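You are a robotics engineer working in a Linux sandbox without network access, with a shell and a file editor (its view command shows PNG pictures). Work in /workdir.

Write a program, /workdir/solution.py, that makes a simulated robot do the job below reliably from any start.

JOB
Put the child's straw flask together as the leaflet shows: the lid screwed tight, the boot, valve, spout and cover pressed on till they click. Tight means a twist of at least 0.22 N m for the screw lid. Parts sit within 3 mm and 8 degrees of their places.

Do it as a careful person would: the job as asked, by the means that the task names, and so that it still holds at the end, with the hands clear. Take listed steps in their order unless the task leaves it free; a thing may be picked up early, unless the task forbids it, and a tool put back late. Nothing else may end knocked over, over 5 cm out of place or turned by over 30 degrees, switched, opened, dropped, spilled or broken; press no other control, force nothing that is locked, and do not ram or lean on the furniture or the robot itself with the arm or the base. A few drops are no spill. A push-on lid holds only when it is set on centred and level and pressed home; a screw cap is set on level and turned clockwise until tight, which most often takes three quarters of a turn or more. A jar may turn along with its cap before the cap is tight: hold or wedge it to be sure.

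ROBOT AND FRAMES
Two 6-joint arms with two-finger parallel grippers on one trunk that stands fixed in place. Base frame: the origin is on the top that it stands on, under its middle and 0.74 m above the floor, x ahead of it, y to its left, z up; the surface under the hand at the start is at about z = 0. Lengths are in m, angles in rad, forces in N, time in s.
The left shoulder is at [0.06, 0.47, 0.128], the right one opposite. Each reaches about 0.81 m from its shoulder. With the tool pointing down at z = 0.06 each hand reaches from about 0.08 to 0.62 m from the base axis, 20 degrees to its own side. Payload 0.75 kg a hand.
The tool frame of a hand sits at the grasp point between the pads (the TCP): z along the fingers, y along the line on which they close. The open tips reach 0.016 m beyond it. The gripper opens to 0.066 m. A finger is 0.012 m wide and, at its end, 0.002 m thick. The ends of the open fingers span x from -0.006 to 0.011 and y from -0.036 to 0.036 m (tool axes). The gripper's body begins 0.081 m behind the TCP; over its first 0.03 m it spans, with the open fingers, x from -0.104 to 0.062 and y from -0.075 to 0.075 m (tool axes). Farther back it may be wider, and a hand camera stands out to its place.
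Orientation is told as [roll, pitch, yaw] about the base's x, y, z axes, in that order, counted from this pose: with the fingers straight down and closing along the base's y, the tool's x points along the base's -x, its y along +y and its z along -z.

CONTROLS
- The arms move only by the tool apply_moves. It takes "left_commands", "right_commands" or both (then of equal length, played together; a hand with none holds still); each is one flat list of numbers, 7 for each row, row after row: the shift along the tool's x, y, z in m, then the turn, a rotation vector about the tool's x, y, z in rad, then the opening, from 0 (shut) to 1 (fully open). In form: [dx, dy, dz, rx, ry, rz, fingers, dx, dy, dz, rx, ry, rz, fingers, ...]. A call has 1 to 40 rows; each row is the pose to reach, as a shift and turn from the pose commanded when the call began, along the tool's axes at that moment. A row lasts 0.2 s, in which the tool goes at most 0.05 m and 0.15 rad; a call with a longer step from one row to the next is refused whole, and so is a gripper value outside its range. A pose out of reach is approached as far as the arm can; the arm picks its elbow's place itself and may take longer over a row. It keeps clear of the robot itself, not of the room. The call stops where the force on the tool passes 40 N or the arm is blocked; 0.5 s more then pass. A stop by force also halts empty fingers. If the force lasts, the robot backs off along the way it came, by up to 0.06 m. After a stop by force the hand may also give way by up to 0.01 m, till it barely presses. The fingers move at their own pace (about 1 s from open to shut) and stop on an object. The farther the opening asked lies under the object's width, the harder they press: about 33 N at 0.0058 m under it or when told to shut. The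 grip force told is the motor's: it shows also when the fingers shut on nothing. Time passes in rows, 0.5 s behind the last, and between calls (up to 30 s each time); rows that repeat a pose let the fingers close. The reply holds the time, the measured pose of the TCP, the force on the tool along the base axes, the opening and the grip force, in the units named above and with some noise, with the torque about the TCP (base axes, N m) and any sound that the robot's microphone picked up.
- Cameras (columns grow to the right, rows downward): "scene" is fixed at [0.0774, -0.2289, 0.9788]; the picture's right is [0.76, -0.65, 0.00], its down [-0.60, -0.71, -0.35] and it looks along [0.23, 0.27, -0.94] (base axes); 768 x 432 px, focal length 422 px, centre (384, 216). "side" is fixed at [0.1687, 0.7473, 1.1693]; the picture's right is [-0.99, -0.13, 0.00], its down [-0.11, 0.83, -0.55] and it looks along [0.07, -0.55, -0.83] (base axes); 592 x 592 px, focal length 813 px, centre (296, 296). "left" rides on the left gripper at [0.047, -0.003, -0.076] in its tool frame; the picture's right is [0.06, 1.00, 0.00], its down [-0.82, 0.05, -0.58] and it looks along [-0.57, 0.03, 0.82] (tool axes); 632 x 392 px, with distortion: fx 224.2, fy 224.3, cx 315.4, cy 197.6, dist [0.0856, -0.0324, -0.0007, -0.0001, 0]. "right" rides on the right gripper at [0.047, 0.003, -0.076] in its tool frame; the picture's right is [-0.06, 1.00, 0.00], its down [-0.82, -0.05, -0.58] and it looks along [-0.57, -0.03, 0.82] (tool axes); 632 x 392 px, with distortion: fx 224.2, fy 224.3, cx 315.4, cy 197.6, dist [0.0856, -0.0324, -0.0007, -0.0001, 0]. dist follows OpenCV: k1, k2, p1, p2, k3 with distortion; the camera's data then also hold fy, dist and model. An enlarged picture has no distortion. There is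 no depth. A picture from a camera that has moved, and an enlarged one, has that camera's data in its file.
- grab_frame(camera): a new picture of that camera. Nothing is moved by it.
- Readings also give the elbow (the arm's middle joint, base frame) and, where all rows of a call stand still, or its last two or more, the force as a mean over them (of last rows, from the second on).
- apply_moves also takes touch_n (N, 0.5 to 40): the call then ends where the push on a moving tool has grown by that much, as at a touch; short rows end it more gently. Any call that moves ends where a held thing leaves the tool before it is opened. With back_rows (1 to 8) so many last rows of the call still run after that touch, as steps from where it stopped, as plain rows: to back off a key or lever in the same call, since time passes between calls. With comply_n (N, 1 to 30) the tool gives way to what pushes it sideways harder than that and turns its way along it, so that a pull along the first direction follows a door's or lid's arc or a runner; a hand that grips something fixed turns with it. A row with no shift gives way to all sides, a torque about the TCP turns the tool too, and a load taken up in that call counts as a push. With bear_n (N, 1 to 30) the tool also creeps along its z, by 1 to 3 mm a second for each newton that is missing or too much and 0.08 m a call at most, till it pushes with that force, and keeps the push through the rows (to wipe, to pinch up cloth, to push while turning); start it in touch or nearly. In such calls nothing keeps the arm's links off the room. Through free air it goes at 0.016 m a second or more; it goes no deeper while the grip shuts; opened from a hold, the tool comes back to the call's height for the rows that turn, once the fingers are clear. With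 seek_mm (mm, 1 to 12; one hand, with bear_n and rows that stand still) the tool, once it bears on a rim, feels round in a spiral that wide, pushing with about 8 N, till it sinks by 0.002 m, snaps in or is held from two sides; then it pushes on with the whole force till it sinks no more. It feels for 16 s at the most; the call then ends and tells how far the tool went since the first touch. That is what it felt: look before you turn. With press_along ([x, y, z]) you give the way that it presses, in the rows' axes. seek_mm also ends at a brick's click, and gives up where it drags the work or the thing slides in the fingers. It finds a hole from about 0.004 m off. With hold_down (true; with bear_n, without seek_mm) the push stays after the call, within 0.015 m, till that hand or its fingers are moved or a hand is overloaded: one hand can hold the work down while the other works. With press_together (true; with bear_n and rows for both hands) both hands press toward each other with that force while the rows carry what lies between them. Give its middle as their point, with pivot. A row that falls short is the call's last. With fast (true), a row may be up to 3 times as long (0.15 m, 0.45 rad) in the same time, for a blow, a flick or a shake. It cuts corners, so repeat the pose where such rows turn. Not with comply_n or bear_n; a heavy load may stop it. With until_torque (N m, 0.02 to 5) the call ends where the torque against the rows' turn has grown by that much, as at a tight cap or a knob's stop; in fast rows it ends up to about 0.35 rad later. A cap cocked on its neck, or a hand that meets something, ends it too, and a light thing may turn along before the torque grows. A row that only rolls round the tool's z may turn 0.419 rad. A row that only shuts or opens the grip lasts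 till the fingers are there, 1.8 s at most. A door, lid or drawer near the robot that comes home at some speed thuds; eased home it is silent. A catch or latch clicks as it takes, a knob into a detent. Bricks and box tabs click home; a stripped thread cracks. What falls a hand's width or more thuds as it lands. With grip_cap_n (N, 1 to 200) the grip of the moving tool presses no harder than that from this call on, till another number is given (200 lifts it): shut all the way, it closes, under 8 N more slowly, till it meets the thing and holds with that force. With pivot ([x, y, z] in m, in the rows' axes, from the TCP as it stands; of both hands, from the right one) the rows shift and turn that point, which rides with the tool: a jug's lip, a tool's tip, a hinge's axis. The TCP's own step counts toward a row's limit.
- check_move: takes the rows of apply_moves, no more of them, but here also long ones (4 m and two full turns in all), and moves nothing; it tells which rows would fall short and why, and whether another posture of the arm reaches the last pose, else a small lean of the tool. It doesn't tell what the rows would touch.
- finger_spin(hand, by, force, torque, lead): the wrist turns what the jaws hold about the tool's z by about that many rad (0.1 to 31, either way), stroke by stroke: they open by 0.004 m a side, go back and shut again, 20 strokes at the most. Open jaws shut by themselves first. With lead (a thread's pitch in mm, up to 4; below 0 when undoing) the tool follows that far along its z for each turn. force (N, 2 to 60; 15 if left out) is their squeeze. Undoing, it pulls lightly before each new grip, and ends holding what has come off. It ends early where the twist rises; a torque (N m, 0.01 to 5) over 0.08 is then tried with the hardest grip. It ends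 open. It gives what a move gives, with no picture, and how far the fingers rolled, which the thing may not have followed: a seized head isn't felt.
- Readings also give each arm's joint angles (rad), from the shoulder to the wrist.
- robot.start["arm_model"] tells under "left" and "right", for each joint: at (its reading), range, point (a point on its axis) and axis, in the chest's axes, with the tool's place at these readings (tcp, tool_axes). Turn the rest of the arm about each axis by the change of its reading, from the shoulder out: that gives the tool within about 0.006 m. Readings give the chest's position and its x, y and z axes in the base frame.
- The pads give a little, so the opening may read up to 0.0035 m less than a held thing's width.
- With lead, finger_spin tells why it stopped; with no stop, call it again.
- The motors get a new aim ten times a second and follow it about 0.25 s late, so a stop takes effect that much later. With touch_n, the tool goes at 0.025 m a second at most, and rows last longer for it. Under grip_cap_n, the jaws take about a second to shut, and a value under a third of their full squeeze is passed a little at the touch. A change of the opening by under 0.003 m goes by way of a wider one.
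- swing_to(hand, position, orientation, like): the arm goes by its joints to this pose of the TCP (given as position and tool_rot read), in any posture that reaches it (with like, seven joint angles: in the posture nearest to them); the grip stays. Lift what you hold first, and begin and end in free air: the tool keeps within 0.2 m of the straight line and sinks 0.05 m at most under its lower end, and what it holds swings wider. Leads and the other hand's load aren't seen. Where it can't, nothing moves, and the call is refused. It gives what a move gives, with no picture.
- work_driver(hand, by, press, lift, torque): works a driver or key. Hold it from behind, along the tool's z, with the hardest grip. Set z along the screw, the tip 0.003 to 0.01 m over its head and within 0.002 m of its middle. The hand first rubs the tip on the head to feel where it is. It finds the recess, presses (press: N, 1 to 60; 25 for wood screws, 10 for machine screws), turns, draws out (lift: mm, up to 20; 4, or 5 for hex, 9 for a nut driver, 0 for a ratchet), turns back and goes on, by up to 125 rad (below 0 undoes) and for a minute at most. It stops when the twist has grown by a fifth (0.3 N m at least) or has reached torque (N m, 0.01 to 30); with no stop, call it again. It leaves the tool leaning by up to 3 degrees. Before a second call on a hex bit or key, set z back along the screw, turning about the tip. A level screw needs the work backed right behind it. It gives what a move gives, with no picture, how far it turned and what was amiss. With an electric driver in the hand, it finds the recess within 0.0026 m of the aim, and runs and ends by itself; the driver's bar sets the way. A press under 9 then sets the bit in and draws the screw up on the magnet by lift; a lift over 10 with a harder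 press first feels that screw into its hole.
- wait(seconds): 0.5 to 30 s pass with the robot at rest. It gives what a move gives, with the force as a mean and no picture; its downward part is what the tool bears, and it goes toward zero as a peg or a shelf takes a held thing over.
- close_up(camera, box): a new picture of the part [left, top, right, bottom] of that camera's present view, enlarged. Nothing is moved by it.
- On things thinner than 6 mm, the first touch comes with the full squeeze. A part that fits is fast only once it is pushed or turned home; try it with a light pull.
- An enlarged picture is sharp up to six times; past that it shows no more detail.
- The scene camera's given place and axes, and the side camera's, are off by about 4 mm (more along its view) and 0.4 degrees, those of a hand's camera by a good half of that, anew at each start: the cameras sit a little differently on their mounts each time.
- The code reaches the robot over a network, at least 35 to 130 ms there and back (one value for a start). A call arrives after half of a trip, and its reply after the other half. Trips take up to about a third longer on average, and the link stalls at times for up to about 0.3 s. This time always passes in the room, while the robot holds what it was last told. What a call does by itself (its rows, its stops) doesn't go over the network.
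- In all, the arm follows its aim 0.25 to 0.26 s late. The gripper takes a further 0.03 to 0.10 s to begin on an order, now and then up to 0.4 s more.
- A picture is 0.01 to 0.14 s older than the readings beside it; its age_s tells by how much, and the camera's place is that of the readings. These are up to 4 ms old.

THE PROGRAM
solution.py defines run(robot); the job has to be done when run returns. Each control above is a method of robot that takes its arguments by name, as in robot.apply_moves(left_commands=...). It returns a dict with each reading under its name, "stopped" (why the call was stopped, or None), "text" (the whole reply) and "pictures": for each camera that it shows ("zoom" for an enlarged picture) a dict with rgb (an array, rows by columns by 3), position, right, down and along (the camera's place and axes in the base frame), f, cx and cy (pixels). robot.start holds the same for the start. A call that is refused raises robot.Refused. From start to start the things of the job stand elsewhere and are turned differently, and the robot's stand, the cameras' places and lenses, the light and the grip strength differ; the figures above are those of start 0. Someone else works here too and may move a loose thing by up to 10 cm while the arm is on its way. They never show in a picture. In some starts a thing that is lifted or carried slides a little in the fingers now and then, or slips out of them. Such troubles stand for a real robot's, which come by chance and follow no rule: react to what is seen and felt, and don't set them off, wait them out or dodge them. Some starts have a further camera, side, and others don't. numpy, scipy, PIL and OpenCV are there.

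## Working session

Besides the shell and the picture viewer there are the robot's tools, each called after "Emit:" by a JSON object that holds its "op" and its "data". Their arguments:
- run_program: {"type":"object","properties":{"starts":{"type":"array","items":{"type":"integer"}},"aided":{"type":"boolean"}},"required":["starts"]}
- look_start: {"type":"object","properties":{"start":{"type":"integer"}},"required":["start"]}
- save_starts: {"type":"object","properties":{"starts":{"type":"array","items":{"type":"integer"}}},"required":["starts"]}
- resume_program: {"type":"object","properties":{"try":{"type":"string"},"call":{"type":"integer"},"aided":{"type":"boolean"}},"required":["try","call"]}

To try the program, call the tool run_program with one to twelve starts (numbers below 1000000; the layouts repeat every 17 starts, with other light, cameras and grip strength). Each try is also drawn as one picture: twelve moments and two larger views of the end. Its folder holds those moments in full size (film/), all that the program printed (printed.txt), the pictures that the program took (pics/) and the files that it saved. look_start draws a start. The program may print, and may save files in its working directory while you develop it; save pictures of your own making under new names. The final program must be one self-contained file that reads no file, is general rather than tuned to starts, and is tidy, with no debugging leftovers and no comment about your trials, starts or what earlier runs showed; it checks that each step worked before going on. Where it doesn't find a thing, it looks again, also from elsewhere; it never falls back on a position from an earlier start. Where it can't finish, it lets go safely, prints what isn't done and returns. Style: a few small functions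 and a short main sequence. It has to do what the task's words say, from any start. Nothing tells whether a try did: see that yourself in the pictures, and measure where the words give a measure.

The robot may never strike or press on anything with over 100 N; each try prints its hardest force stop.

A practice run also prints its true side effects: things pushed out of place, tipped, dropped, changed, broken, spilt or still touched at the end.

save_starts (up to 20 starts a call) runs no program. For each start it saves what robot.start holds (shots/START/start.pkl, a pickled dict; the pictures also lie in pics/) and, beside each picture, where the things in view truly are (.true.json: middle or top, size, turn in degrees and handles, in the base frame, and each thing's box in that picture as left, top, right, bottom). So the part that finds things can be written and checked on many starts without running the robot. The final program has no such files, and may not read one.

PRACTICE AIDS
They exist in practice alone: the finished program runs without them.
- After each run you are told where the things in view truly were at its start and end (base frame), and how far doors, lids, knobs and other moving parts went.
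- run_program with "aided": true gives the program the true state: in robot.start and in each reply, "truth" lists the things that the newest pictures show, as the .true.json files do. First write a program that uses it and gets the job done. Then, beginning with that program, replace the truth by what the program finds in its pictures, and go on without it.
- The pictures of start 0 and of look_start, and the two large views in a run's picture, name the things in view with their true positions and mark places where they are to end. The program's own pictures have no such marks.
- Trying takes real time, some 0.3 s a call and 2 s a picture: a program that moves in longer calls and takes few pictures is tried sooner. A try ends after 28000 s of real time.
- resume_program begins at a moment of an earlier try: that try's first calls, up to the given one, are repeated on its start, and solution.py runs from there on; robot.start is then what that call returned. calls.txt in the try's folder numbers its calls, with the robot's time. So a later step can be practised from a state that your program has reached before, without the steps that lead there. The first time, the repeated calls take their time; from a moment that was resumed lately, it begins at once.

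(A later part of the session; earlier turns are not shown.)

```bash
cd /workdir && cat src/a_head.py src/b_shapes.py src/c_vision.py
```

```text
"""Assemble a child's straw flask: boot, flask, ring, seal, lid, straw, spout, valve, cover."""
from collections import namedtuple
from copy import copy
from functools import lru_cache, partial
from itertools import chain, groupby, islice

import cv2
import numpy as np
from scipy.sparse.csgraph import dijkstra
from scipy.spatial import ConvexHull
from scipy.spatial.transform import Rotation

UP = np.array([0., 0., 1.])
LEVEL = np.eye(3)


class Trouble(Exception):
    """A step did not work out."""


class Moved(Trouble):
    """A part was found elsewhere than noted, and is noted anew."""


def first(options, complaint):
    for option in options:
        return option
    raise Trouble(complaint)


def unit(v):
    return v / (np.linalg.norm(v, axis=-1, keepdims=True) + 1e-15)


def turn(v):
    return Rotation.from_rotvec(v).as_matrix()


def angle(R):
    return Rotation.from_matrix(R).as_rotvec()


def ry(a):
    return np.array([[np.cos(a), 0, np.sin(a)], [0, 1, 0], [-np.sin(a), 0, np.cos(a)]])


def rz(a):
    return np.array([[np.cos(a), -np.sin(a), 0], [np.sin(a), np.cos(a), 0], [0, 0, 1]])


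def ramp(x, low, high):
    return np.clip((x - low) / (high - low), 0, 1)


def between(a, b):
    """The shortest rotation that takes the direction a to the direction b."""
    axis = np.cross(a, b) + [1e-8, 0, 0]
    return turn(unit(axis) * np.arctan2(np.linalg.norm(axis), a @ b))


def apart(a, b):
    """The distance between two points, seen from above."""
    return np.hypot(a[0] - b[0], a[1] - b[1])


def circle(radius, n):
    a = np.linspace(0, 2 * np.pi, n, endpoint=False)
    return radius * np.column_stack([np.cos(a), np.sin(a), 0 * a])


def block(xs, ys, zs):
    """Points 2 cm apart or closer that fill a box given in mm."""
    axes = [np.linspace(low, high, int(np.ceil((high - low) / 20)) + 1) / 1000 for low, high in (xs, ys, zs)]
    return np.stack(np.meshgrid(*axes), -1).reshape(-1, 3)

# ---------------------------------------------------------------- the parts

class Shape:
    """A turned body: stretches from (radius, height) to (radius, height), each with its colour."""

    def __init__(self, stretches, tints):
        self.stretches, self.tints = np.array(stretches), np.array([*tints, ''])
        self.starts, self.steps = self.stretches[:, 0], self.stretches[:, 1] - self.stretches[:, 0]
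        self.corners = np.unique(self.stretches.reshape(-1, 2).round(5), axis=0)
        self.radius, self.height = self.corners.max(0)
        outer = self.corners[ConvexHull(self.corners).vertices]
        self.hull = np.vstack([circle(r, 16) + z * UP for r, z in outer if r > 0])

    def topped(self, other, height):
        """This shape with another on it at this height, without what no view from above shows."""
        whole = Shape([*self.stretches, *(other.stretches + [0, height])], [*self.tints[:-1], *other.tints[:-1]])
        r, z = np.vstack([whole.starts + whole.steps * t for t in (.05, .5, .95)]).T
        eyes = np.array([(x, 0, .3) for x in (-.15, -.03, .03, .3, 1)])
        met = np.hstack([whole.hit(0 * UP, LEVEL, eye, unit(np.column_stack([r, 0 * r, z]) - eye))[1] for eye in eyes])
        keep = np.union1d(met[met >= 0], 0)
        return Shape(whole.stretches[keep], whole.tints[keep])

    def hit(self, o, R, eye, rays):
        """How far each ray from the eye goes to the part at (o, R), and the stretch it meets (-1: none)."""
        p, d = (eye - o) @ R, rays @ R
        (r0, z0), (dr, dz) = self.starts.T, self.steps.T
        dz = np.where(abs(dz) < 1e-5, 1e-5, dz)
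        s0, s1 = (p[2] - z0) / dz, d[:, 2:] / dz
        a0, a1 = r0 + dr * s0, dr * s1
        a = (d[:, :2] ** 2).sum(1)[:, None] - a1 * a1 + 1e-18
        b = (d[:, :2] @ p[:2])[:, None] - a0 * a1
        disc = b * b - a * (p[:2] @ p[:2] - a0 * a0)
        t = (np.sqrt(abs(disc)) * np.array([1, -1])[:, None, None] - b) / a
        t = np.where((disc > 0) & (t > 0) & (abs(s0 + s1 * t - .5) <= .5), t, 9.).min(0)
        return t.min(1), np.where(t.min(1) < 9, t.argmin(1), -1)

    def contours(self, o, R, eye, spacing):
        """Points and tangents on the part's circles and on the outlines of its walls."""
        e = (eye - o) @ R
        facing, rows = np.arctan2(e[1], e[0]), []
        for r, z in self.corners:
            n = int(np.clip(2 * np.pi * r / spacing, 16, 120)) * (r > 0)
            rows += [(facing + 2 * np.pi * k / n, r, z, 0, 1, 0) for k in range(n)]
        for (r, z), (dr, dz) in zip(self.starts, self.steps):
            c = (r + dr / dz * (e[2] - z)) / np.hypot(*e[:2]) if dz > 1e-4 else 2
            n = int(np.hypot(dr, dz) / spacing) * (abs(c) < 1)
            rows += [(facing + side * np.arccos(c), r + dr * (k + .5) / n, z + dz * (k + .5) / n, dr, 0, dz)
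                     for k in range(n) for side in (1, -1)]
        a, r, z, out, around, up = np.array(rows).T
        c, s = np.cos(a), np.sin(a)
        tangents = np.column_stack([out * c - around * s, out * s + around * c, up])
        return np.column_stack([r * c, r * s, z]) @ R.T + o, unit(tangents) @ R.T

    def edges(self, o, R, pic, veil=None, spacing=8):
        """The edges that pic would show: points, pixels, pixel normals and the colours on either side."""
        eye = pic['position']
        pixel = np.linalg.norm(o + R[:, 2] * self.height / 2 - eye) / pic['f']
        P, T = self.contours(o, R, eye, spacing * pixel)
        side = unit(np.cross(T, P - eye))
        (ta, a), (tb, b) = (self.hit(o, R, eye, unit(P + side * g - eye)) for g in (4e-5, -4e-5))
        plus, minus, n = self.tints[a], self.tints[b], unit(self.steps)
        seen = (abs(ta - tb) > .003) | ((n[a] * n[b]).sum(1) < .85) | (plus != minus)
        seen &= (np.maximum(ta, tb) > np.linalg.norm(P - eye, axis=1) - 6e-4) & (np.maximum(a, b) >= 0)
        seen &= in_view(pic, project(pic, P), 3)
        if veil:
            seen[seen] = ~veil(P[seen])
        P, T, side, plus, minus = (x[seen] for x in (P, T, side, plus, minus))
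        wide_plus, wide_minus = (self.tints[self.hit(o, R, eye, unit(P + side * g * spacing * pixel - eye))[1]] for g in (.6, -.6))
        uv = project(pic, P)
        N = unit(project(pic, P + T * 1e-4) - uv)[:, ::-1] * [1, -1]
        N *= np.sign(((project(pic, P + side * 1e-4) - uv) * N).sum(1))[:, None]
        return dict(P=P, uv=uv, N=N, plus=plus, minus=minus, border=(plus != minus) & (wide_plus == plus) & (wide_minus == minus))


def turned(*outline):
    """A shape from its outline as (radius, height) in mm, each run of corners led by its colour."""
    corners, tints = [], []
    for item in outline:
        if isinstance(item, str):
            tint = item
        else:
            corners.append(np.array(item) / 1000)
            tints.append(tint)
    return Shape(list(zip(corners, corners[1:])), tints[1:])


SHAPES = dict(
    boot=turned('dark', (0, 0), (30, 0), (31, 1), (31, 21.6), (30.6, 22), (29.4, 22), (27.9, 18.3), (27.9, 4), (0, 4)),
    flask=turned('teal', (0, 0), (26.5, 0), (27.5, .6), (27.5, 87.7), (26.5, 90), 'steel', (20.1, 90), (20.1, 104.1),
                 (21.2, 104.9), (21.2, 114), (20.1, 114.8), (20.1, 116), (18.5, 116), 'black', (18.5, 5), (0, 5)),
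    ring=turned('orange', (22.2, 0), (26.9, 0), (27.5, .6), (27.5, 9.3), (26.8, 10), (22.8, 10), (21.8, 9), (21.8, 1.1), (22.2, 0)),
    seal=turned('white', (7.3, 0), (15, 0), (16.9, 2), (16.9, 8.6), (21, 8.6), (21, 12), (8.8, 12), (7.3, 10), (7.3, 0)),
    lid=turned('yellow', (0, 0), (27, 0), (28, .9), (28, 24.3), (27.4, 25), (24.65, 25), (24.65, 30.5), (23.7, 32),
               (7.2, 32), (7.2, 37.4), (6.6, 38), (5.35, 38), (3.9, 35.3), (3.9, 20), (0, 20)),
    straw=turned('green', (0, 0), (2.6, 0), (3.6, 2), (3.6, 121.3), (7, 121.3), (7, 129), (6.2, 130), (2.4, 130),
                 (2.4, 100), (0, 100)),
    spout=turned('blue', (0, 0), (10.5, 0), (10.5, 16), (5.5, 21), (5, 31), (4, 33), (2, 33), (2, 20), (0, 20)),
    valve=turned('red', (0, 0), (6, 0), (6, 11), (5, 12), (0, 12)),
    cover=turned('orange', (0, 0), (27, 0), (28, .8), (28, 42), (26.8, 46), (0, 46)))
PEG = turned('yellow', (0, 0), (3, 0), (3, 5.5), (2, 6.5), (0, 6.5))
HOLDER = turned('wood', (0, 0), (42, 0), (42, 36), (0, 36))
LOOP = np.array([(x, y, 5) for x in (32, 38, 44, 50) for y in (-11, 11)] + [(56.5, y, 5) for y in (-5, 0, 5)]) / 1000
PEG_OFFSET, STRAW_FOOT = .017, .005

# For each part: the width and height at which it is gripped; over the table, the height of its foot when it
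# can first touch the rest of the flask, when it is let go, and when it is home; whether it clicks home; and
# how much of its outline a picture must show.
Facts = namedtuple('Facts', 'width grip entry release seat clicks outline')
FACTS = dict(boot=Facts(.062, .011, 0, 0, 0, False, .55),
             flask=Facts(.055, .065, .022, .004, .004, True, .55),
             ring=Facts(.055, .008, .120, .095, .094, False, .55),
             seal=Facts(.042, .0105, .120, .116, .1115, False, .55),
             lid=Facts(.056, .014, .124, .112, .112, False, .6),
             straw=Facts(.014, .120, .144, .031, .021, False, .7),
             valve=Facts(.012, .0105, .145, .138, .138, True, .78),
             spout=Facts(.021, .011, .153, .138, .138, True, .75),
             cover=Facts(.056, .027, .150, .131, .131, True, .75))
TIGHT_LID = .106


class Part:
    """A thing with the place o of its foot and its axes R. A ring's loop, at its height, lies along R's x.

    A part is aloft from when it is let go on the stack until it is known to be home.
    """

    def __init__(self, name, o=0 * UP, R=LEVEL, shape=None):
        self.name, self.shape, self.facts = name, shape or SHAPES[name], FACTS.get(name)
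        self.o, self.R, self.doubt, self.aloft = np.array(o, float), R, .006, False
        self.loop, self.peg = (0. if name == 'ring' else None), None

    def at(self, height):
        return self.o + self.R[:, 2] * height

    def placed(self, o, R):
        twin = copy(self)
        twin.o, twin.R = np.array(o, float), R
        return twin

    def moved(self, p, R):
        twin = self.placed(p + R @ self.o, R @ self.R)
        twin.peg = None if self.peg is None else R @ self.peg
        return twin

    def aligned(self, o, axis):
        return self.placed(o, between(self.R[:, 2], axis) @ self.R)

    def points(self):
        own = self.shape.hull if self.loop is None else np.vstack([self.shape.hull, LOOP + self.loop * UP])
        return own @ self.R.T + self.o

    def loop_posts(self):
        return [] if self.loop is None else [(x, y, .007, z + .005) for x, y, z in self.points()[-len(LOOP):]]

    def posts(self):
        """Upright cylinders (x, y, radius, top) that cover it."""
        top, length = self.points()[:, 2].max(), self.shape.height
        heights = np.linspace(0, length, int(apart(self.o, self.at(length)) / .012) + 1)
        return [(*self.at(height)[:2], self.shape.radius, top) for height in heights] + self.loop_posts()

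    def can_lie(self):
        return self.shape.height > self.shape.radius

    def upright(self):
        return self.R[2, 2] > .85


def stacked(heights, base):
    """The flask as far as it is put together: these parts at these heights, standing where base does."""
    stack = base.placed(base.o, base.R)
    stack.name, stack.shape, stack.facts, stack.loop = 'stack', SHAPES['boot'], FACTS['boot'], heights.get('ring')
    for name, height in heights.items():
        if name != 'valve':
            stack.shape = stack.shape.topped(SHAPES[name], height)
        if name == 'flask' or height == TIGHT_LID:
            stack.facts = FACTS[name]._replace(grip=max(.085, height + FACTS[name].grip))
    return stack

# ---------------------------------------------------------------- seeing

HUES = dict(orange=(15, 13, .4), yellow=(43, 14, .62), red=(-2, 14, .5),      # hue, its spread, least saturation
            green=(118, 32, .3), teal=(175, 28, .22), blue=(218, 20, .5))
FINGER = np.array([(7.7, 0, 15.9), (7.7, 2, 15.9), (-2, 0, 15.9), (-2, 2, 15.9),      # one finger's corners, shut
                   (25.7, 6.5, -61), (25.7, 31, -61), (-26.7, 6.5, -61), (-26.7, 31, -61)]) / 1000


def project(pic, P):
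    d = P - pic['position']
    z = np.maximum(d @ pic['along'], 1e-3)
    x, y = d @ pic['right'] / z, d @ pic['down'] / z
    k1, k2 = pic.get('dist', (0, 0))[:2]
    r2 = np.minimum(x * x + y * y, 3.)
    k = 1 + k1 * r2 + k2 * r2 * r2
    return np.stack([pic['cx'] + pic['f'] * x * k, pic['cy'] + pic.get('fy', pic['f']) * y * k], -1)


def in_view(pic, uv, margin):
    return (uv > margin).all(-1) & (uv < np.array(pic['rgb'].shape[1::-1]) - margin - 1).all(-1)


def cropped(pic, scale=1, low=(0, 0), high=(None, None)):
    """The part of a picture between two corners, scaled."""
    part = {k: pic[k] for k in ('position', 'right', 'down', 'along', 'dist') if k in pic}
    return dict(part, f=pic['f'] * scale, fy=pic.get('fy', pic['f']) * scale,
                cx=(pic['cx'] - low[0]) * scale, cy=(pic['cy'] - low[1]) * scale,
                rgb=cv2.resize(pic['rgb'][low[1]:high[1], low[0]:high[0]], None, fx=scale, fy=scale, interpolation=cv2.INTER_AREA))


def layer(pic, tint):
    """How much each pixel has this tint, from 0 to 1; 'soft' is the smoothed picture itself."""
    if tint not in pic:
        im = cv2.GaussianBlur(pic['rgb'].astype(np.float32), (0, 0), .8)
        r, g, b = np.moveaxis(im, 2, 0)
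        value = np.maximum(np.maximum(r, g), b)
        chroma = value - np.minimum(np.minimum(r, g), b)
        if tint in HUES:
            hue, spread, least = HUES[tint]
            off = abs((np.degrees(np.arctan2(1.732 * (g - b), 2 * r - g - b)) - hue + 180) % 360 - 180)
            im = ramp(off, spread + 6, spread - 2) * ramp(chroma / (value + 12) - least, -.1, .1) * ramp(chroma, 12, 25)
        elif tint in ('dark', 'white'):
            table = (value > .6 * np.percentile(value, 90)) & (chroma < .45 * value) | (value == value.max())
            cool, light = (b + 3) / (r + 3), value / np.median(value[table])
            im = ramp(cool - np.median(cool[table]), 0, .11) * (ramp(light, .85, .65) if tint == 'dark' else ramp(light, .3, .5))
        elif tint in ('black', 'finger'):
            im = ramp(value, 65, 35) if tint == 'black' else ramp(value, 160, 70)
        elif tint != 'soft':
            im = 0 * value
        pic[tint] = im
    return pic[tint]


def search(pic, shape, o, R, spread, veil=None, depths=(1,)):
    """Slide the part's edges over the picture within spread of o; the best (score, place) at each depth."""
    eye, middle = pic['position'], o + R[:, 2] * shape.height / 2
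    depth = (middle - eye) @ pic['along']
    small = cropped(pic, min(1, 60 / (pic['f'] / depth * 2 * max(shape.radius, .014))))
    im = layer(small, 'soft')
    g = cv2.Sobel(im, -1, 1, 0, scale=1 / 8) + 1j * cv2.Sobel(im, -1, 0, 1, scale=1 / 8)
    g = (g * g).sum(2)
    g = g / (abs(g) + .25 * (im.mean(2) + 10))
    tints = sorted(set(shape.tints) - {'', 'steel'})
    maps = [g.real, g.imag] + [layer(small, t) for t in tints]
    reach = int(spread * small['f'] / depth) + 1
    stack = np.dstack([cv2.GaussianBlur(m.astype(np.float32), (0, 0), 1) for m in maps])
    stack = cv2.copyMakeBorder(stack, *[reach + 4] * 4, cv2.BORDER_CONSTANT)
    matches = []
    for k in depths:
        at = o + (middle - eye) * (k - 1)
        e = shape.edges(at, R, small, veil, 3)
        if e['border'].sum() < 8:
            continue
        low = e['uv'].min(0).astype(int) - 4
        size = e['uv'].max(0).astype(int) + 5 - low
        stamp = np.zeros((size[1], size[0], len(maps)), np.float32)
        weight = np.where(e['border'], 1, .4)
        facing = (e['N'] @ [1, 1j]) ** 2 * weight / weight.sum()
        marks = [(0, 0, facing.real), (1, 0, facing.imag)] + [
            (2 + i, side * 2.5, side * e['border'] * (1. * (e['plus'] == t) - (e['minus'] == t)) / e['border'].sum() / 2)
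            for i, t in enumerate(tints) for side in (1, -1)]
        for channel, out, values in marks:
            u, v = (e['uv'] + out * e['N'] - low).astype(int).T
            np.add.at(stamp[..., channel], (v, u), values)
        window = stack[low[1] + 4:, low[0] + 4:][:size[1] + 2 * reach, :size[0] + 2 * reach]
        _, score, _, (u, v) = cv2.minMaxLoc(cv2.matchTemplate(window, stamp, cv2.TM_CCORR))
        matches.append((score, at + ((u - reach) * pic['right'] + (v - reach) * pic['down']) * depth * k / small['f']))
    return sorted(matches, key=lambda match: -match[0])


def across(image, e, t):
    """The image along each edge point's normal, at the offsets t."""
    at = (e['uv'][:, None] + e['N'][:, None] * t[:, None] - .5).astype(np.float32)
    return cv2.remap(image, at[..., 0], at[..., 1], cv2.INTER_LINEAR, borderMode=cv2.BORDER_REPLICATE)


def offsets(pic, e, reach):
    """How far from each expected edge point the picture has an edge, and how much to trust it."""
    t = np.arange(-1.5 * reach - 1, 1.5 * reach + 1.01, .5)
    im = across(layer(pic, 'soft'), e, t)
    edge = np.linalg.norm(np.gradient(im, t, axis=1), axis=2) / np.sqrt(im.mean((1, 2)) + 10)[:, None]
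    gain = np.exp(-.5 * (t / reach) ** 2) * np.ones_like(edge)
    for tint in set(e['plus']) | set(e['minus']):
        rise = np.gradient(across(layer(pic, tint), e, t), t, axis=1) * (1. * (e['plus'] == tint) - (e['minus'] == tint))[:, None]
        gain *= 1 + 20 * np.clip(rise, 0, .15) * (reach > 3)
    peaks = (edge[:, 1:-1] >= edge[:, :-2]) & (edge[:, 1:-1] >= edge[:, 2:])
    k, i = np.argmax((np.sqrt(edge) * gain)[:, 1:-1] * peaks, 1) + 1, np.arange(len(edge))
    a, b, c = edge[i, k - 1], edge[i, k], edge[i, k + 1]
    return (t[k] + np.clip(.25 * (a - c) / np.minimum(a - 2 * b + c, -1e-9), -.5, .5),
            ramp(b, .2, 1) * peaks[i, k - 1] * np.where(e['border'], 1, .4))


def slopes(pic, e):
    """Pixels that each edge point moves along its normal for a shift of one metre along x, y and z."""
    return np.column_stack([((project(pic, e['P'] + d) - e['uv']) * e['N']).sum(1) / 1e-5 for d in np.eye(3) * 1e-5])


def fit(pic, shape, o, R, lean, veil=None, reaches=(14, 14, 10, 7, 5, 3, 3, 2, 2)):
    """Bend the pose (o, R) of a part onto the picture's edges; lean is how far its axis may be off.

    Gives the share of its outline that was found, its pose, and the information matrix of
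    (shift of o, turn about R's x and y).
    """
    axis, prior = R[:, 2], np.diag(1 / np.array([.02, .02, .02, lean, lean]) ** 2)
    for reach in reaches:
        e = shape.edges(o, R, pic, veil)
        if e['border'].sum() < 12:
            return 0, o, R, prior
        off, trust = offsets(pic, e, reach)
        g = slopes(pic, e)
        J = np.column_stack([g, np.cross(e['P'] - o, g) @ R[:, :2]])
        back, x = np.r_[0, 0, 0, np.cross(R[:, 2], axis) @ R[:, :2]], np.zeros(5)
        for width in (1, .6, .4, .3):
            weighted = J.T * trust / (1 + ((off - J @ x) / (reach * width)) ** 2) ** 2 / (reach / 2 + .5) ** 2
            x = np.linalg.solve(weighted @ J + prior, weighted @ off + prior @ back)
        o, R = o + x[:3], turn(R[:, :2] @ x[3:]) @ R
    found = (abs(off - J @ x) < np.maximum(1.2, .00018 * np.linalg.norm(g, axis=1))) & (trust > .1)
    return np.average(found, weights=np.where(e['border'], 1, .2)), o, R, weighted @ J


def locate(pic, shape, o, R, spread, depth_spread, lean, veil=None):
    """Search for a part about (o, R), at several depths and leans if need be, and give the best fit."""
    middle = o + R[:, 2] * shape.height / 2
    depth = min((end - pic['position']) @ pic['along'] for end in (o, o + R[:, 2] * shape.height))
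    steps, starts = int(np.clip(depth_spread / depth / .03, 1, 5)), []
    leans = [(0, 0)] + [(k * np.cos(a), k * np.sin(a)) for k in (.025, .06, .1, .2, .33) if k < 2.5 * lean for a in np.arange(6) * 1.047]
    best = 0, o, R, None
    for i, tilt in enumerate(leans):
        tilted = turn(R[:, :2] @ tilt) @ R
        matches = search(pic, shape, middle - tilted[:, 2] * shape.height / 2, tilted, spread, veil, 1.03 ** np.arange(-steps, steps + 1))
        for _, at in matches[:1]:
            matches += search(pic, shape, at, tilted, .003, veil, (.985, 1, 1.015))[:1]
        starts = sorted(starts + [(*match, tilted) for match in matches], key=lambda start: -start[0])
        if i in (0, len(leans) - 1):
            for _, at, axes in starts[:1] + [(0, o, R)] * (i == 0) + starts[1:4]:
                best = max(best, fit(pic, shape, at, axes, lean, veil), key=lambda result: result[0])
                if best[0] > .85:
                    return best
            starts = []
    return best


class Veil:
    """A test for the points that a hand's fingers, at (p, R), or other parts hide in a picture."""

    def __init__(self, pic, parts, p=None, R=None, opening=0):
        self.pic, self.parts, self.covered = pic, parts, np.zeros(pic['rgb'].shape[:2], np.uint8)
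        for side in (1, -1) if p is not None else ():
            hull = cv2.convexHull(project(pic, (FINGER + [0, opening / 2, 0]) * [1, side, 1] @ R.T + p).astype(np.int32))
            cv2.fillConvexPoly(self.covered, hull, 1)
            cv2.polylines(self.covered, [hull], True, 1, int(.025 * pic['f']))

    def __call__(self, P):
        pic, eye = self.pic, self.pic['position']
        u, v = np.clip(project(pic, P), 0, np.array(self.covered.shape[::-1]) - 1).astype(int).T
        hidden = self.covered[v, u] > 0
        for part in self.parts:
            for way in (pic['right'], -pic['right'], pic['down'], -pic['down']):
                reach = part.shape.hit(part.o, part.R, eye, unit(P + way * .0008 - eye))[0]
                hidden |= reach < np.linalg.norm(P - eye, axis=1) - .001
        return hidden


def fingers_seen(pic, p, R, opening):
    """How far the fingers appear from where they are read, and the share of their outline found."""
    P, T, inside = [], [], []
    for side in (1, -1):
        corners = (FINGER + [0, opening / 2, 0]) * [1, side, 1] @ R.T + p
        for a, b, share in ((0, 2, .9), (2, 6, .35), (1, 5, .3)):
            for f in np.linspace(.1 * share, share, 10):
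                P.append(corners[a] + f * (corners[b] - corners[a]))
                T.append(corners[b] - corners[a])
                inside.append(corners.mean(0))
    P, T, inside = np.array(P), np.array(T), np.array(inside)
    N = unit(project(pic, P + T * .01) - project(pic, P))[:, ::-1] * [1, -1]
    N *= np.sign(((project(pic, inside) - project(pic, P)) * N).sum(1))[:, None]
    shift = np.zeros(3)
    for reach in (10, 10, 7, 5, 3, 2, 2):
        e = dict(P=P + shift, uv=project(pic, P + shift), N=N, plus=np.full(len(P), 'finger'), minus=np.full(len(P), ''), border=True)
        (off, trust), J = offsets(pic, e, reach), slopes(pic, e)
        weighted = J.T * trust / (1 + (off / reach) ** 2) ** 2
        shift += np.linalg.solve(weighted @ J + LEVEL / .003 ** 2, weighted @ off - shift / .003 ** 2)
    return shift, np.mean((abs(off) < .8) & (trust > .1))


def sample(pic, tint, uv):
    """The tint at those of the pixels that are in view."""
    u, v = uv[in_view(pic, uv, 0)].astype(int).T
    return layer(pic, tint)[v, u]


def tinted(pic, part, veil):
    """How much of a part's own colours the picture shows along the inside of its outline."""
    e = part.shape.edges(part.o, part.R, pic, veil)
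    shares = [sample(pic, tint, (e['uv'] + e['N'] * out)[e['border'] & (e[side] == tint)])
              for side, out in (('plus', 3), ('minus', -3)) for tint in set(e[side]) - {'', 'steel'}]
    return np.concatenate([[0], *shares]).mean()


def aim_loop(pic, part):
    """Turn the part about its axis so that its loop lies where the picture shows it."""
    def share(R):
        rod, beside = (sample(pic, 'orange', project(pic, (LOOP * [1, k, 1] + part.loop * UP) @ R.T + part.o)).sum() for k in (1, 1.7))
        return (rod - .5 * beside) / len(LOOP)

    best = max((part.R @ rz(a) for a in np.arange(0, 2 * np.pi, .06)), key=share)
    if share(best) > .45:
        part.R = best


def peg_scores(pic, stack, places, veil):
    """How much of the outline of the lid's peg the picture shows at each of these places."""
    scores = []
    for place in places:
        e = PEG.edges(stack.o + stack.R @ place, stack.R, pic, veil, 4)
        if len(e['P']) < 8:
            scores.append(np.nan)
            continue
        im = across(layer(pic, 'soft'), e, np.arange(-2., 3))
        step = np.linalg.norm(im[:, 2:] - im[:, :-2], axis=2).max(1) / (im.mean((1, 2)) + 10)
        scores.append(np.mean(ramp(step, .02, .08)))
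    return scores
```

```bash
cd /workdir && cat src/d_arm.py src/e_hand.py src/f_room.py
```

```text
# ---------------------------------------------------------------- one arm

SHOULDER = dict(left=np.array([.06, .47, .128]), right=np.array([.06, -.47, .128]))
SIGNS = dict(left=np.array([-1, 1, 1, -1, 1, -1]), right=np.ones(6))
UPPER_ARM, FOREARM, HAND = np.array([.06, 0, .3]), .3, .1997
PAD = np.array([.003, 0, .0105])                           # the point of the tool that goes on a part's axis
FULL_OPENING = .066
STIFFNESS = np.array([43, 265, 227, 10, 37, 10.4])         # of the joints, in N m per rad
LINK_DOUBT = np.array([[5, 3, 1.5, 6, 7, 12], [1, 1, 1, 11, 5, 10], [1, 1, 1, 3, 4, 8], [1, 1, 1, 11, 27, 35],
                       [1, 1, .5, 4, 10, 20], [.5, 1, 1, 9, 8, 40], [.7, .7, .7, 5, 5, 8]]).ravel() / 1000


def links(side, q, errors=None):
    """The frames of the arm's base and six links at joint angles q, each shifted and turned by its error."""
    p, R, frames = SHOULDER[side], LEVEL, []
    joints = zip((LEVEL, rz(q[0]), ry(q[1]), ry(q[2]), rz(q[3]), ry(q[4]), rz(q[5])),
                 (0 * UP, 0 * UP, UPPER_ARM, FOREARM * UP, 0 * UP, 0 * UP, HAND * UP))
    for i, (joint, link) in enumerate(joints):
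        R = R @ joint
        p = p + R @ link
        if errors is not None:
            p, R = p + R @ errors[6 * i:6 * i + 3], R @ turn(errors[6 * i + 3:6 * i + 6])
        frames.append((p, R))
    return frames


def joints_for(side, p, R):
    """The joint angles that put the tool at (p, R), or None where it is out of reach."""
    w = p - HAND * R[:, 2] - SHOULDER[side]
    upper, slant = np.linalg.norm(UPPER_ARM), np.arctan2(UPPER_ARM[0], UPPER_ARM[2])
    c = (w @ w - upper ** 2 - FOREARM ** 2) / (2 * upper * FOREARM)
    if abs(c) > .995:
        return None
    waist, bend = np.arctan2(w[1], w[0]), np.arccos(c)
    lift = np.arctan2(np.hypot(w[0], w[1]), w[2]) - np.arctan2(FOREARM * np.sin(bend), upper + FOREARM * np.cos(bend))
    M = (rz(waist) @ ry(lift + bend)).T @ R
    way = np.copysign(1, M[0, 2])
    return np.array([waist, lift - slant, bend + slant, np.arctan2(way * M[1, 2], way * M[0, 2]),
                     way * np.arccos(np.clip(M[2, 2], -1, 1)), np.arctan2(way * M[2, 1], -way * M[2, 0])])


def bearing(side, p):
    return np.arctan2(p[1] - SHOULDER[side][1], p[0] - SHOULDER[side][0])


def pointing(side, p, pitch=0., heading=0.):
    """The tool's axes at p: fingers down, leant away from the shoulder by pitch, then turned by heading."""
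    return rz(bearing(side, p) + heading) @ ry(np.pi - pitch)


def in_rows(side, start, aims):
    """The joint aims, with more put between those that lie farther apart than a row may go."""
    rows = []
    for a, b in zip([start, *aims], aims):
        (p0, R0), (p, R) = links(side, a)[-1], links(side, b)[-1]
        n = int(max(np.linalg.norm(p - p0) / .04, np.linalg.norm(angle(R0.T @ R)) / .145)) + 1
        rows += [a + (b - a) * k / n for k in range(1, n + 1)]
    return rows


class Arm:
    """Moves one arm by its true pose: the read pose corrected by what its camera has taught it."""

    def __init__(self, robot, side):
        self.robot, self.side = robot, side
        self.errors, self.mount = np.zeros(len(LINK_DOUBT)), np.zeros(3)
        self.grip, self.heard = 1., ''
        self.sense(robot.start)
        self.aim = self.resting_aim()

    def sense(self, reply):
        side = self.side
        self.read = (np.array(reply[side + '_position']),
                     Rotation.from_euler('xyz', reply[side + '_tool_rot']).as_matrix() @ ry(np.pi))
        self.q = joints_for(side, *self.read)
        if self.q is None:
            self.q = np.delete(reply[side + '_joint angles'], 2) * SIGNS[side]
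        self.opening, self.force = reply[side + '_opening'], np.array(reply[side + '_force'])
        self.torque, self.stopped = np.array(reply[side + '_wrist_torque']), reply.get('stopped')
        self.heard += str(reply.get('heard', ''))
        return reply

    def clicked(self):
        return 'snap' in self.heard

    def pose(self, q=None):
        return links(self.side, self.q if q is None else q, self.errors)[-1]

    def solve(self, p, R):
        """The joint readings at which the tool truly is at (p, R)."""
        want_p, want_R = p, R
        for _ in range(4):
            q = joints_for(self.side, want_p, want_R)
            if q is None:
                raise Trouble('a place is out of reach')
            got_p, got_R = self.pose(q)
            want_p, want_R = want_p + p - got_p, R @ got_R.T @ want_R
        return q

    def slack(self, q):
        """How far each joint's aim lies from it at rest, and how far either way friction holds it."""
        band = .003 + .04 * np.linalg.norm((links(self.side, q)[3][0] - SHOULDER[self.side])[:2])
        return np.array([0, -band - .002, -.005, 0, -.002, 0]), np.array([.004, band, .009, .004, .005, .004]) * .7

    def resting_aim(self):
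        return self.q + self.slack(self.q)[0]

    def send(self, aims, **options):
        """Command these joint aims, one after another."""
        aims = in_rows(self.side, self.aim, aims)
        for batch in (aims[i:i + 40] for i in range(0, len(aims), 40)):
            (p0, R0), poses = links(self.side, self.aim)[-1], [links(self.side, aim)[-1] for aim in batch]
            rows = [float(x) for p, R in poses for x in (*((p - p0) @ R0), *angle(R0.T @ R), self.grip)]
            reply = self.sense(self.robot.apply_moves(**{self.side + '_commands': rows}, **options))
            self.aim = batch[-1]
            if self.stopped or np.linalg.norm(poses[-1][0] - self.read[0]) > .03 and 'out of reach' in reply['text']:
                self.aim, self.stopped = self.resting_aim(), self.stopped or 'out of reach'
                return

    def lead(self, path):
        """Take the joints through path in free air, leading each by its friction."""
        last, aims = self.q, []
        lag, band = self.slack(last)
        lead = np.clip(self.aim - last - lag, -2.5 * band, 2.5 * band)
        self.aim = last + lag + lead
        for q in path:
            lag, band = self.slack(q)
            lead, last = np.clip(lead + 4 * (q - last), np.minimum(-band, lead), np.maximum(band, lead)), q
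            aims.append(q + lag + lead)
        self.send(aims)

    def swing(self, q):
        """Go by the joints to a posture near by."""
        aim = q + self.slack(q)[0]
        p, R = links(self.side, aim)[-1]
        self.sense(self.robot.swing_to(hand=self.side, position=p.tolist(), like=np.insert(aim * SIGNS[self.side], 2, 0).tolist(),
                                       orientation=Rotation.from_matrix(R @ ry(np.pi)).as_euler('xyz').tolist()))
        self.aim = self.resting_aim() if self.stopped else aim

    def follow(self, path):
        """Go through these postures: in rows, but with a swing where the wrist bends from one side to the other."""
        for bend, stretch in groupby((q for q in path if abs(q[4]) > .17), lambda q: np.sign(q[4])):
            stretch, self.stopped = list(stretch), None
            if bend != np.sign(self.q[4]):
                self.swing(stretch[0])
            if not self.stopped:
                self.lead(stretch)
            if self.stopped:
                raise Trouble(f'the {self.side} arm was stopped: {self.stopped}')

    def line(self, p, R, step=.025):
        """Joint waypoints on the straight way to (p, R)."""
        p0, R0 = self.pose()
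        v = angle(R @ R0.T)
        n = int(max(np.linalg.norm(p - p0) / step, np.linalg.norm(v) / .1)) + 1
        return [self.solve(p0 + (p - p0) * t, turn(v * t) @ R0) for t in np.arange(1, n + 1) / n]

    def glide(self, p, R, step=.025):
        self.follow(self.line(p, R, step))

    def miss(self, p, R, point):
        """How far a point that rides with the tool is from where the pose (p, R) would put it."""
        now_p, now_R = self.pose()
        return p + R @ point - now_p - now_R @ point

    def settle(self, p, R, point=0 * UP, within=.0005, height=.0015):
        """Creep to (p, R) until the point is so near its place, sideways and in height; less near, the longer it takes."""
        far = 0
        for leeway in 1 + np.arange(14) / 7:
            miss, askew = self.miss(p, R, point), np.linalg.norm(angle(R @ self.pose()[1].T))
            trace('miss', miss)
            if max(np.hypot(*miss[:2]) / within, abs(miss[2]) / height, askew / .012) < leeway:
                return
            far = (far + 1) * (np.linalg.norm(miss) > .008)
            if far > 3:
                break
            self.glide(p, R, .01)
        raise Trouble(f'the {self.side} hand does not get to its place')

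    def strain(self, point, force):
        """How far the joints must aim beyond their place to push with this force at this point."""
        frames = links(self.side, self.q, self.errors)
        return np.array([R[:, k] @ np.cross(point - p, force) for (p, _), (_, R), k
                         in zip(frames, frames[1:], (2, 1, 1, 2, 1, 2))]) / STIFFNESS

    def press(self, point, newtons):
        """Push straight down at this point for a moment."""
        (p, R), rest = self.pose(), self.resting_aim()
        lead = self.slack(self.q)[1] * np.clip((self.solve(p - UP * .002, R) - self.q) / .002, -1, 1)
        strain = self.strain(point, -UP * newtons)
        self.send([rest + lead + strain * share for share in (.2, .45, .7, .9, 1, 1, 1, 1, .5)] + [rest])

    def relax(self):
        """Stop pushing on anything."""
        self.send([(self.aim + self.resting_aim()) / 2, self.resting_aim()])

    def fingers(self, opening):
        """Open or shut the fingers to this width and wait for them."""
        self.grip = min(1., opening / FULL_OPENING)
        self.send([self.aim] * 2)


# ---------------------------------------------------------------- an arm with its camera

def zoom_on(robot, camera, pic, points, margin):
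    """An enlarged picture of these points, which pic tells where to find; None if they are out of view."""
    size, uv = np.array(pic['rgb'].shape[1::-1]), project(pic, points)
    low, high = np.clip(uv.min(0) - margin, 0, size), np.clip(uv.max(0) + margin, 0, size)
    if (high - low).min() < 8:
        return None
    half = np.maximum((high - low) / 2, size / 12)
    middle = np.clip((low + high) / 2, half, size - half)
    return robot.close_up(camera=camera, box=[int(x) for x in np.r_[middle - half, middle + half]])['pictures']['zoom']


class Camera:
    """A fixed camera."""

    def __init__(self, robot, name):
        self.robot, self.name, self.lens = robot, name, robot.start['pictures'][name]

    def picture(self, points=None, margin=0):
        pic = None if points is None else zoom_on(self.robot, self.name, self.lens, points, margin)
        return pic or self.robot.grab_frame(camera=self.name)['pictures'][self.name]

    @staticmethod
    def veil(pic, others):
        return Veil(pic, others)


class Hand(Arm):
    """An arm that learns its link errors, with a Kalman filter, from the parts that it looks at."""

    def __init__(self, robot, side):
        super().__init__(robot, side)
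        pic, (p, R) = robot.start['pictures'][side], self.read
        self.lens, self.eye, self.eye_axes = pic, (pic['position'] - p) @ R, R.T @ self.axes(pic)
        self.doubt = np.diag(np.r_[LINK_DOUBT, np.zeros(5)] ** 2)
        self.part = self.held = self.view = None
        self.blind = Veil(self.placed(pic, (0 * UP, LEVEL)), (), 0 * UP, LEVEL, FULL_OPENING)

    @staticmethod
    def axes(pic):
        return np.column_stack([pic['right'], pic['down'], pic['along']])

    def placed(self, pic, pose=None):
        """The picture with the camera's true place in it."""
        p, R = pose or self.pose()
        right, down, along = (R @ self.eye_axes).T
        keep = {k: pic[k] for k in ('rgb', 'f', 'fy', 'cx', 'cy', 'dist') if k in pic}
        return dict(keep, position=p + R @ (self.eye + self.mount), right=right, down=down, along=along)

    def faces(self, part, p, R):
        """Whether the camera sees a part's top, and most of the rest, past the open fingers with the tool at (p, R)."""
        around = circle(.005 + part.shape.radius / 2, 12) @ part.R.T
        P = (np.vstack([around + part.at(share * part.shape.height) for share in (1, .7, .4)]) - p) @ R
        clear = in_view(self.blind.pic, project(self.blind.pic, P), 25) & ~self.blind(P)
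        return clear[:12].all() and clear.mean() > .85

    def veil(self, pic, others):
        return Veil(pic, others, *self.pose(), self.opening)

    def picture(self, points=None, margin=0):
        """A new picture, enlarged on the points if there are any."""
        pic = None if points is None else zoom_on(self.robot, self.side, self.placed(self.lens), points, margin)
        pic = pic or self.robot.grab_frame(camera=self.side)['pictures'][self.side]
        R = self.axes(pic) @ self.eye_axes.T
        q = joints_for(self.side, pic['position'] - R @ self.eye, turn(angle(R)))
        self.q = self.q if q is None else q
        return self.placed(pic)

    def seat_camera(self):
        """Find how the camera sits on the hand from where it sees the open fingers."""
        shift, found = fingers_seen(self.picture(), *self.pose(), self.opening)
        if found > .7:
            self.mount = self.mount - shift @ self.pose()[1]
        return found > .7

    def watch(self, part):
        """Begin to follow a part."""
        self.part = part
        height = .006 if part.aloft else .001 if part.name in ('stack', 'straw') else .0005
        lean = .08 if part.aloft or not part.upright() else .03 if part.name == 'straw' else .003
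        self.doubt[-5:], self.doubt[:, -5:] = 0, 0
        self.doubt += np.diag(np.r_[LINK_DOUBT * .05, part.doubt, part.doubt, height, lean, lean] ** 2)

    def sensitivity(self):
        """How the watched part's seen pose changes with the link errors and its own pose."""
        columns, o, across_axis = [], self.part.o, self.part.R[:, :2]
        for p, R in links(self.side, self.q, self.errors):
            columns += [np.r_[-axis, 0, 0] for axis in R.T]
            columns += [np.r_[-np.cross(axis, o - p), -axis @ across_axis] for axis in R.T]
        return np.column_stack(columns + list(np.eye(5)))

    def look(self, others=()):
        """Look at the watched part, which others may hide, and learn from it. True if it was seen."""
        part, H = self.part, self.sensitivity()
        expected = H @ self.doubt @ H.T
        top = np.column_stack([LEVEL, np.cross(part.R[:, :2].T, part.R[:, 2] * part.shape.height * .7).T])
        at_top, lean = top @ expected @ top.T, .004 + np.sqrt(expected[3:, 3:].trace())
        sight = part.at(part.shape.height) - self.placed(self.lens)['position']
        spread = .003 + 2.5 * np.sqrt(np.linalg.eigvalsh(at_top).max())
        depth_spread = 3 / np.sqrt(unit(sight) @ np.linalg.solve(at_top, unit(sight)))
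        pic = self.picture(part.points(), 3 + spread / np.linalg.norm(sight) * self.lens['f'])
        veil = self.veil(pic, [*others, self.carried()] if self.held else others)
        found, o, R, information = locate(pic, part.shape, part.o, part.R, spread, depth_spread, lean, veil)
        trace('look', self, part, pic, veil, found, o, R, spread, depth_spread, lean)
        if found < part.facts.outline:
            return False
        change = np.r_[o - part.o, np.cross(part.R[:, 2], R[:, 2]) @ part.R[:, :2]]
        noise = np.linalg.inv(information + np.eye(5)) + np.diag([.0002, .0002, .0003, .003, .003]) ** 2
        inverse = np.linalg.inv(expected + noise)
        trace('chi', change @ inverse @ change)
        if change @ inverse @ change > 25:
            return False
        gain = self.doubt @ H.T @ inverse
        step, self.doubt = gain @ change, self.doubt - gain @ H @ self.doubt
        self.errors = self.errors + step[:-5]
        part.o, part.R = part.o + step[-5:-2], turn(part.R[:, :2] @ step[-2:]) @ part.R
        part.doubt = max(.004, np.sqrt(self.doubt[-5:-3, -5:-3].trace()))
        self.view = self.placed(pic)
        if part.loop is not None:
            aim_loop(self.view, part)
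        return True

    def carried(self):
        """The held part where it is now; self.held has it in the tool's frame."""
        return self.held.moved(*self.pose())

    def take_hold(self, part):
        p, R = self.pose()
        self.held = part.moved(-p @ R, R.T)

    def measure(self, part, spread, lean, others=()):
        """The part where a new picture shows it, near the pose that it has; None if it is not seen there."""
        pic = self.picture(part.points(), 3 + spread * 6 * self.lens['f'])
        veil = self.veil(pic, others)
        found, o, R, _ = locate(pic, part.shape, part.o, part.R, spread, spread, lean, veil)
        trace('hold', self, part, pic, veil, found, o, R, spread, spread, lean)
        return part.placed(o, R) if found > part.facts.outline else None

    def holds(self):
        """Whether the shut fingers still have the held part between them."""
        return self.opening > .3 * self.held.facts.width

    def measure_hold(self):
        """Measure how the held part sits in the fingers, where it may have slid or swung. True if it was seen there."""
        for swing in (0, .2, -.2, .4, -.4) if self.holds() else ():
            guess = self.held.moved(PAD - ry(swing) @ PAD, ry(swing))
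            seen = self.measure(guess.moved(*self.pose()), .012 + .012 * bool(swing), .05)
            if seen:
                self.take_hold(seen)
                return True
        return False

    def tool_for(self, o, axis, R):
        """The tool pose, turned as little as can be from R, that puts the held part's foot at o along axis."""
        R = between(R @ self.held.R[:, 2], axis) @ R
        return o - R @ self.held.o, R

# ---------------------------------------------------------------- keeping clear

FINGER_POINTS = np.vstack([block(xs, ys, (z, z)) for xs, ys, z in (
    ((-2, 8), (0, 2), 16), ((-7, 11), (1, 8), 0), ((-13, 16), (3, 16), -20), ((-20, 22), (4, 35), -40), ((-27, 28), (6, 42), -60))])
BODY_POINTS = np.vstack([block((-32, 32), (-75, 75), (-105, -81)), block((35, 65), (-14, 14), (-90, -66)),
                         block((-111, -45), (-30, 30), (-130, -81)), block((-40, 40), (-40, 40), (-220, -125))])
FOREARM_SKIN = np.array([(0, y, z) for y, z in ((0, -.04), (.035, -.02), (-.035, -.02))])
POLE = [(0, 0, .052, .08), (0, 0, .04, .14), (-.015, 0, .04, 2), (-.07, 0, .05, 2)]       # posts are (x, y, radius, top)
BASES = [(.06, y, radius, top) for y in (.47, -.47) for radius, top in ((.112, .105), (.07, .2))]
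TALLEST, OWN_GROUND, ROOM_TO_SPARE = .27, .29, .007


class Room:
    """What stands on the table. Beyond the arms' own ground and that on which parts were seen there may be anything.

    Its care, up to 1, is how much of the usual margins a plan must keep.
    """

    def __init__(self):
        self.parts, self.ground = {}, [np.array([(x, y, 0) for x in (-.2, .22) for y in (-.6, .6)])]
        self.fence, self.care = None, 1

    def add(self, part):
        self.parts[part.name] = part
        self.ground += [circle(part.shape.radius + .028, 12) + end for end in (part.o, part.at(part.shape.height))]
        self.fence = ConvexHull(np.vstack(self.ground)[:, :2]).equations

    def but(self, *parts, without=()):
        """The room as it would be with these parts where they say, and without those."""
        twin = copy(self)
        twin.parts = {part.name: part for part in (*self.parts.values(), *parts) if part not in without}
        return twin

    def near(self, part, distance):
        return [other for other in self.parts.values() if other.name != part.name and apart(other.o, part.o) < distance]

    def posts(self, *ignore):
        return np.array([*POLE, *BASES, *(post for name, part in self.parts.items() if name not in ignore for post in part.posts())])

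    def snug_posts(self, *ignore):
        """The posts, with the stack as it is shaped and a little slimmer, for a hand that works right on it."""
        stack = self.parts['stack']
        tiers = [(*stack.at(z)[:2], r - ROOM_TO_SPARE, z - ROOM_TO_SPARE) for r, z in stack.shape.corners]
        return np.array([*self.posts('stack', *ignore), *tiers])

    def clearance(self, P, posts):
        """The least distance from the points P to the posts, the table and the unknown ground."""
        x, y, radius, top = posts.T
        gaps = [np.maximum(np.hypot(P[:, :1] - x, P[:, 1:2] - y) - radius, P[:, 2:] - top).min(), 10 * (P[:, 2].min() + .002)]
        if self.fence is not None:
            inside = -(P[:, :2] @ self.fence[:, :2].T + self.fence[:, 2]).max(1)
            own = np.minimum(OWN_GROUND - np.hypot(P[:, 0] - SHOULDER['left'][0], abs(P[:, 1]) - SHOULDER['left'][1]), .6 - abs(P[:, 1]))
            gaps.append(np.maximum(np.maximum(inside, own) + .4 * P[:, 2], P[:, 2] - TALLEST).min())
        return min(gaps)


def hand_points(opening, held=None):
    """Points on a hand and on what it holds, in the tool's frame."""
    finger = FINGER_POINTS + [0, opening / 2, 0]
    return np.vstack([finger, finger * [1, -1, 1], BODY_POINTS, *([held.points()] if held else [])])


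def forearm_points(side, q):
    """Points along the underside and the flanks of the forearm."""
    waist = rz(q[0])
    elbow, along = SHOULDER[side] + waist @ ry(q[1]) @ UPPER_ARM, waist @ ry(q[1] + q[2])[:, 2]
    return (elbow + along * np.arange(.1, .31, .04)[:, None, None] + FOREARM_SKIN @ waist.T).reshape(-1, 3)


def allowed(q, spare=0):
    """Whether a posture is within the joints' ranges, with the elbow over the table; spare, up to 1, narrows them."""
    if q is None:
        return False
    low, high = np.array([[-2.7, -.85, .5, -1.3, -1.55, -2.88], [2.7, 1.6, 2.8, 1.3, 2.15, 2.88]])
    margin = spare * np.array([.1, .08, .27, .15, .08, .12])
    return ((low + margin < q).all() and (q < high - np.minimum(margin, .1)).all() and abs(q[4]) > .2 + .1 * spare
            and np.sin(-q[1]) * abs(np.sin(q[0])) < .45 - .04 * spare)


def reaches(side, p, R):
    return allowed(joints_for(side, p, R), 1)


def sweep(corners):
    """Joint waypoints through these postures."""
    path = []
    for a, b in zip(corners, corners[1:]):
        n = int(max(abs(b - a)[:3].sum() / .07, abs(b - a).sum() / .12)) + 1
        path += [a + (b - a) * t for t in np.arange(1, n + 1) / n]
    return path


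def lifts(hand, p, R, gap):
    """Postures from the pose (p, R) up, or else back, as far as the arm gets without coming closer to anything."""
    postures = [hand.solve(p, R)]
    for _ in range(14):
        steps = [p + .02 * unit(UP - R[:, 2] * back) for back in (0, 1, 4)]
        for p in (p for p in steps if allowed(joints_for(hand.side, p, R), .3)):
            q = hand.solve(p, R)
            if gap(q) > min(.01, gap(postures[0]) - .003):
                postures.append(q)
                break
        else:
            break
    return postures


def detours(a, b):
    """Postures round about the straight way between two postures, with the tool leaning as it does there."""
    swerves = [(waist, lift, bend, 0, -lift - bend, 0) for waist in (-.25, 0, .25)
               for lift, bend in ((-.25, .3), (-.3, .1), (-.6, .6), (-.6, .3), (-.9, .7), (.2, -.4), (0, -.4))]
    return [q for t in (0, .5, 1) for q in a + (b - a) * t + swerves if allowed(q)]


def cheapest(nodes, costs, goal, gap, least):
    """The cheapest way from the first node to the goal; links not in costs cost more the closer they pass things."""
    lengths = np.linalg.norm((nodes[:, None] - nodes) * [.4, .4, .3, .08, .08, .05], axis=2) + .02
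    free = np.array([gap(q) > least for q in nodes])
    graph = np.where(free[:, None] & free, lengths, np.inf)
    graph[tuple(np.array(list(costs)).T)] = list(costs.values())
    while True:
        before, way = dijkstra(graph, indices=0, return_predecessors=True)[1], [goal]
        while way[0] > 0:
            way.insert(0, before[way[0]])
        fresh = [link for link in zip(way, way[1:]) if link not in costs]
        if way[0] < 0 or not fresh:
            return list(nodes[way]) if way[0] == 0 else None
        for a, b in fresh:
            gaps = np.array([gap(q) for q in sweep([nodes[a], nodes[b]])] + [gap(nodes[a])])
            crowding = 10 * np.mean(ramp(gaps, .03, .005) ** 2) * lengths[a, b] + .3 * ramp(gaps.min(), .025, .005)
            graph[a, b] = costs[a, b] = lengths[a, b] + crowding if gaps.min() > least else np.inf


def travel(room, hand, p, R):
    """Go up, across and down to (p, R), on a short way that keeps well clear of everything."""
    opening = hand.opening if hand.held else max(hand.opening, hand.grip * FULL_OPENING)
    points, posts, gaps = hand_points(opening, hand.held), room.posts(), {}

    def gap(q):
        if q.tobytes() not in gaps:
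            at, axes = hand.pose(q)
            P = np.vstack([points @ axes.T + at, forearm_points(hand.side, q)])
            gaps[q.tobytes()] = min(room.clearance(P, posts), P[:, 2].min() + .005)
        return gaps[q.tobytes()]

    up, down = lifts(hand, *hand.pose(), gap), lifts(hand, p, R, gap)[::-1]
    goal = len(up + down) - 1
    costs = {(0, 0): np.inf, **{(i, i + 1): .03 for i in range(goal) if i != len(up) - 1}}
    nodes = np.array(up + down + detours(up[0], down[-1]))
    way = cheapest(nodes, dict(costs), goal, gap, .006) or cheapest(nodes, costs, goal, gap, -.002)
    if not way:
        raise Trouble(f'the {hand.side} hand has no clear way')
    trace('travel', hand, min(gap(q) for q in sweep(way)[3:-3] or way), len(way))
    hand.follow(sweep(way))
```

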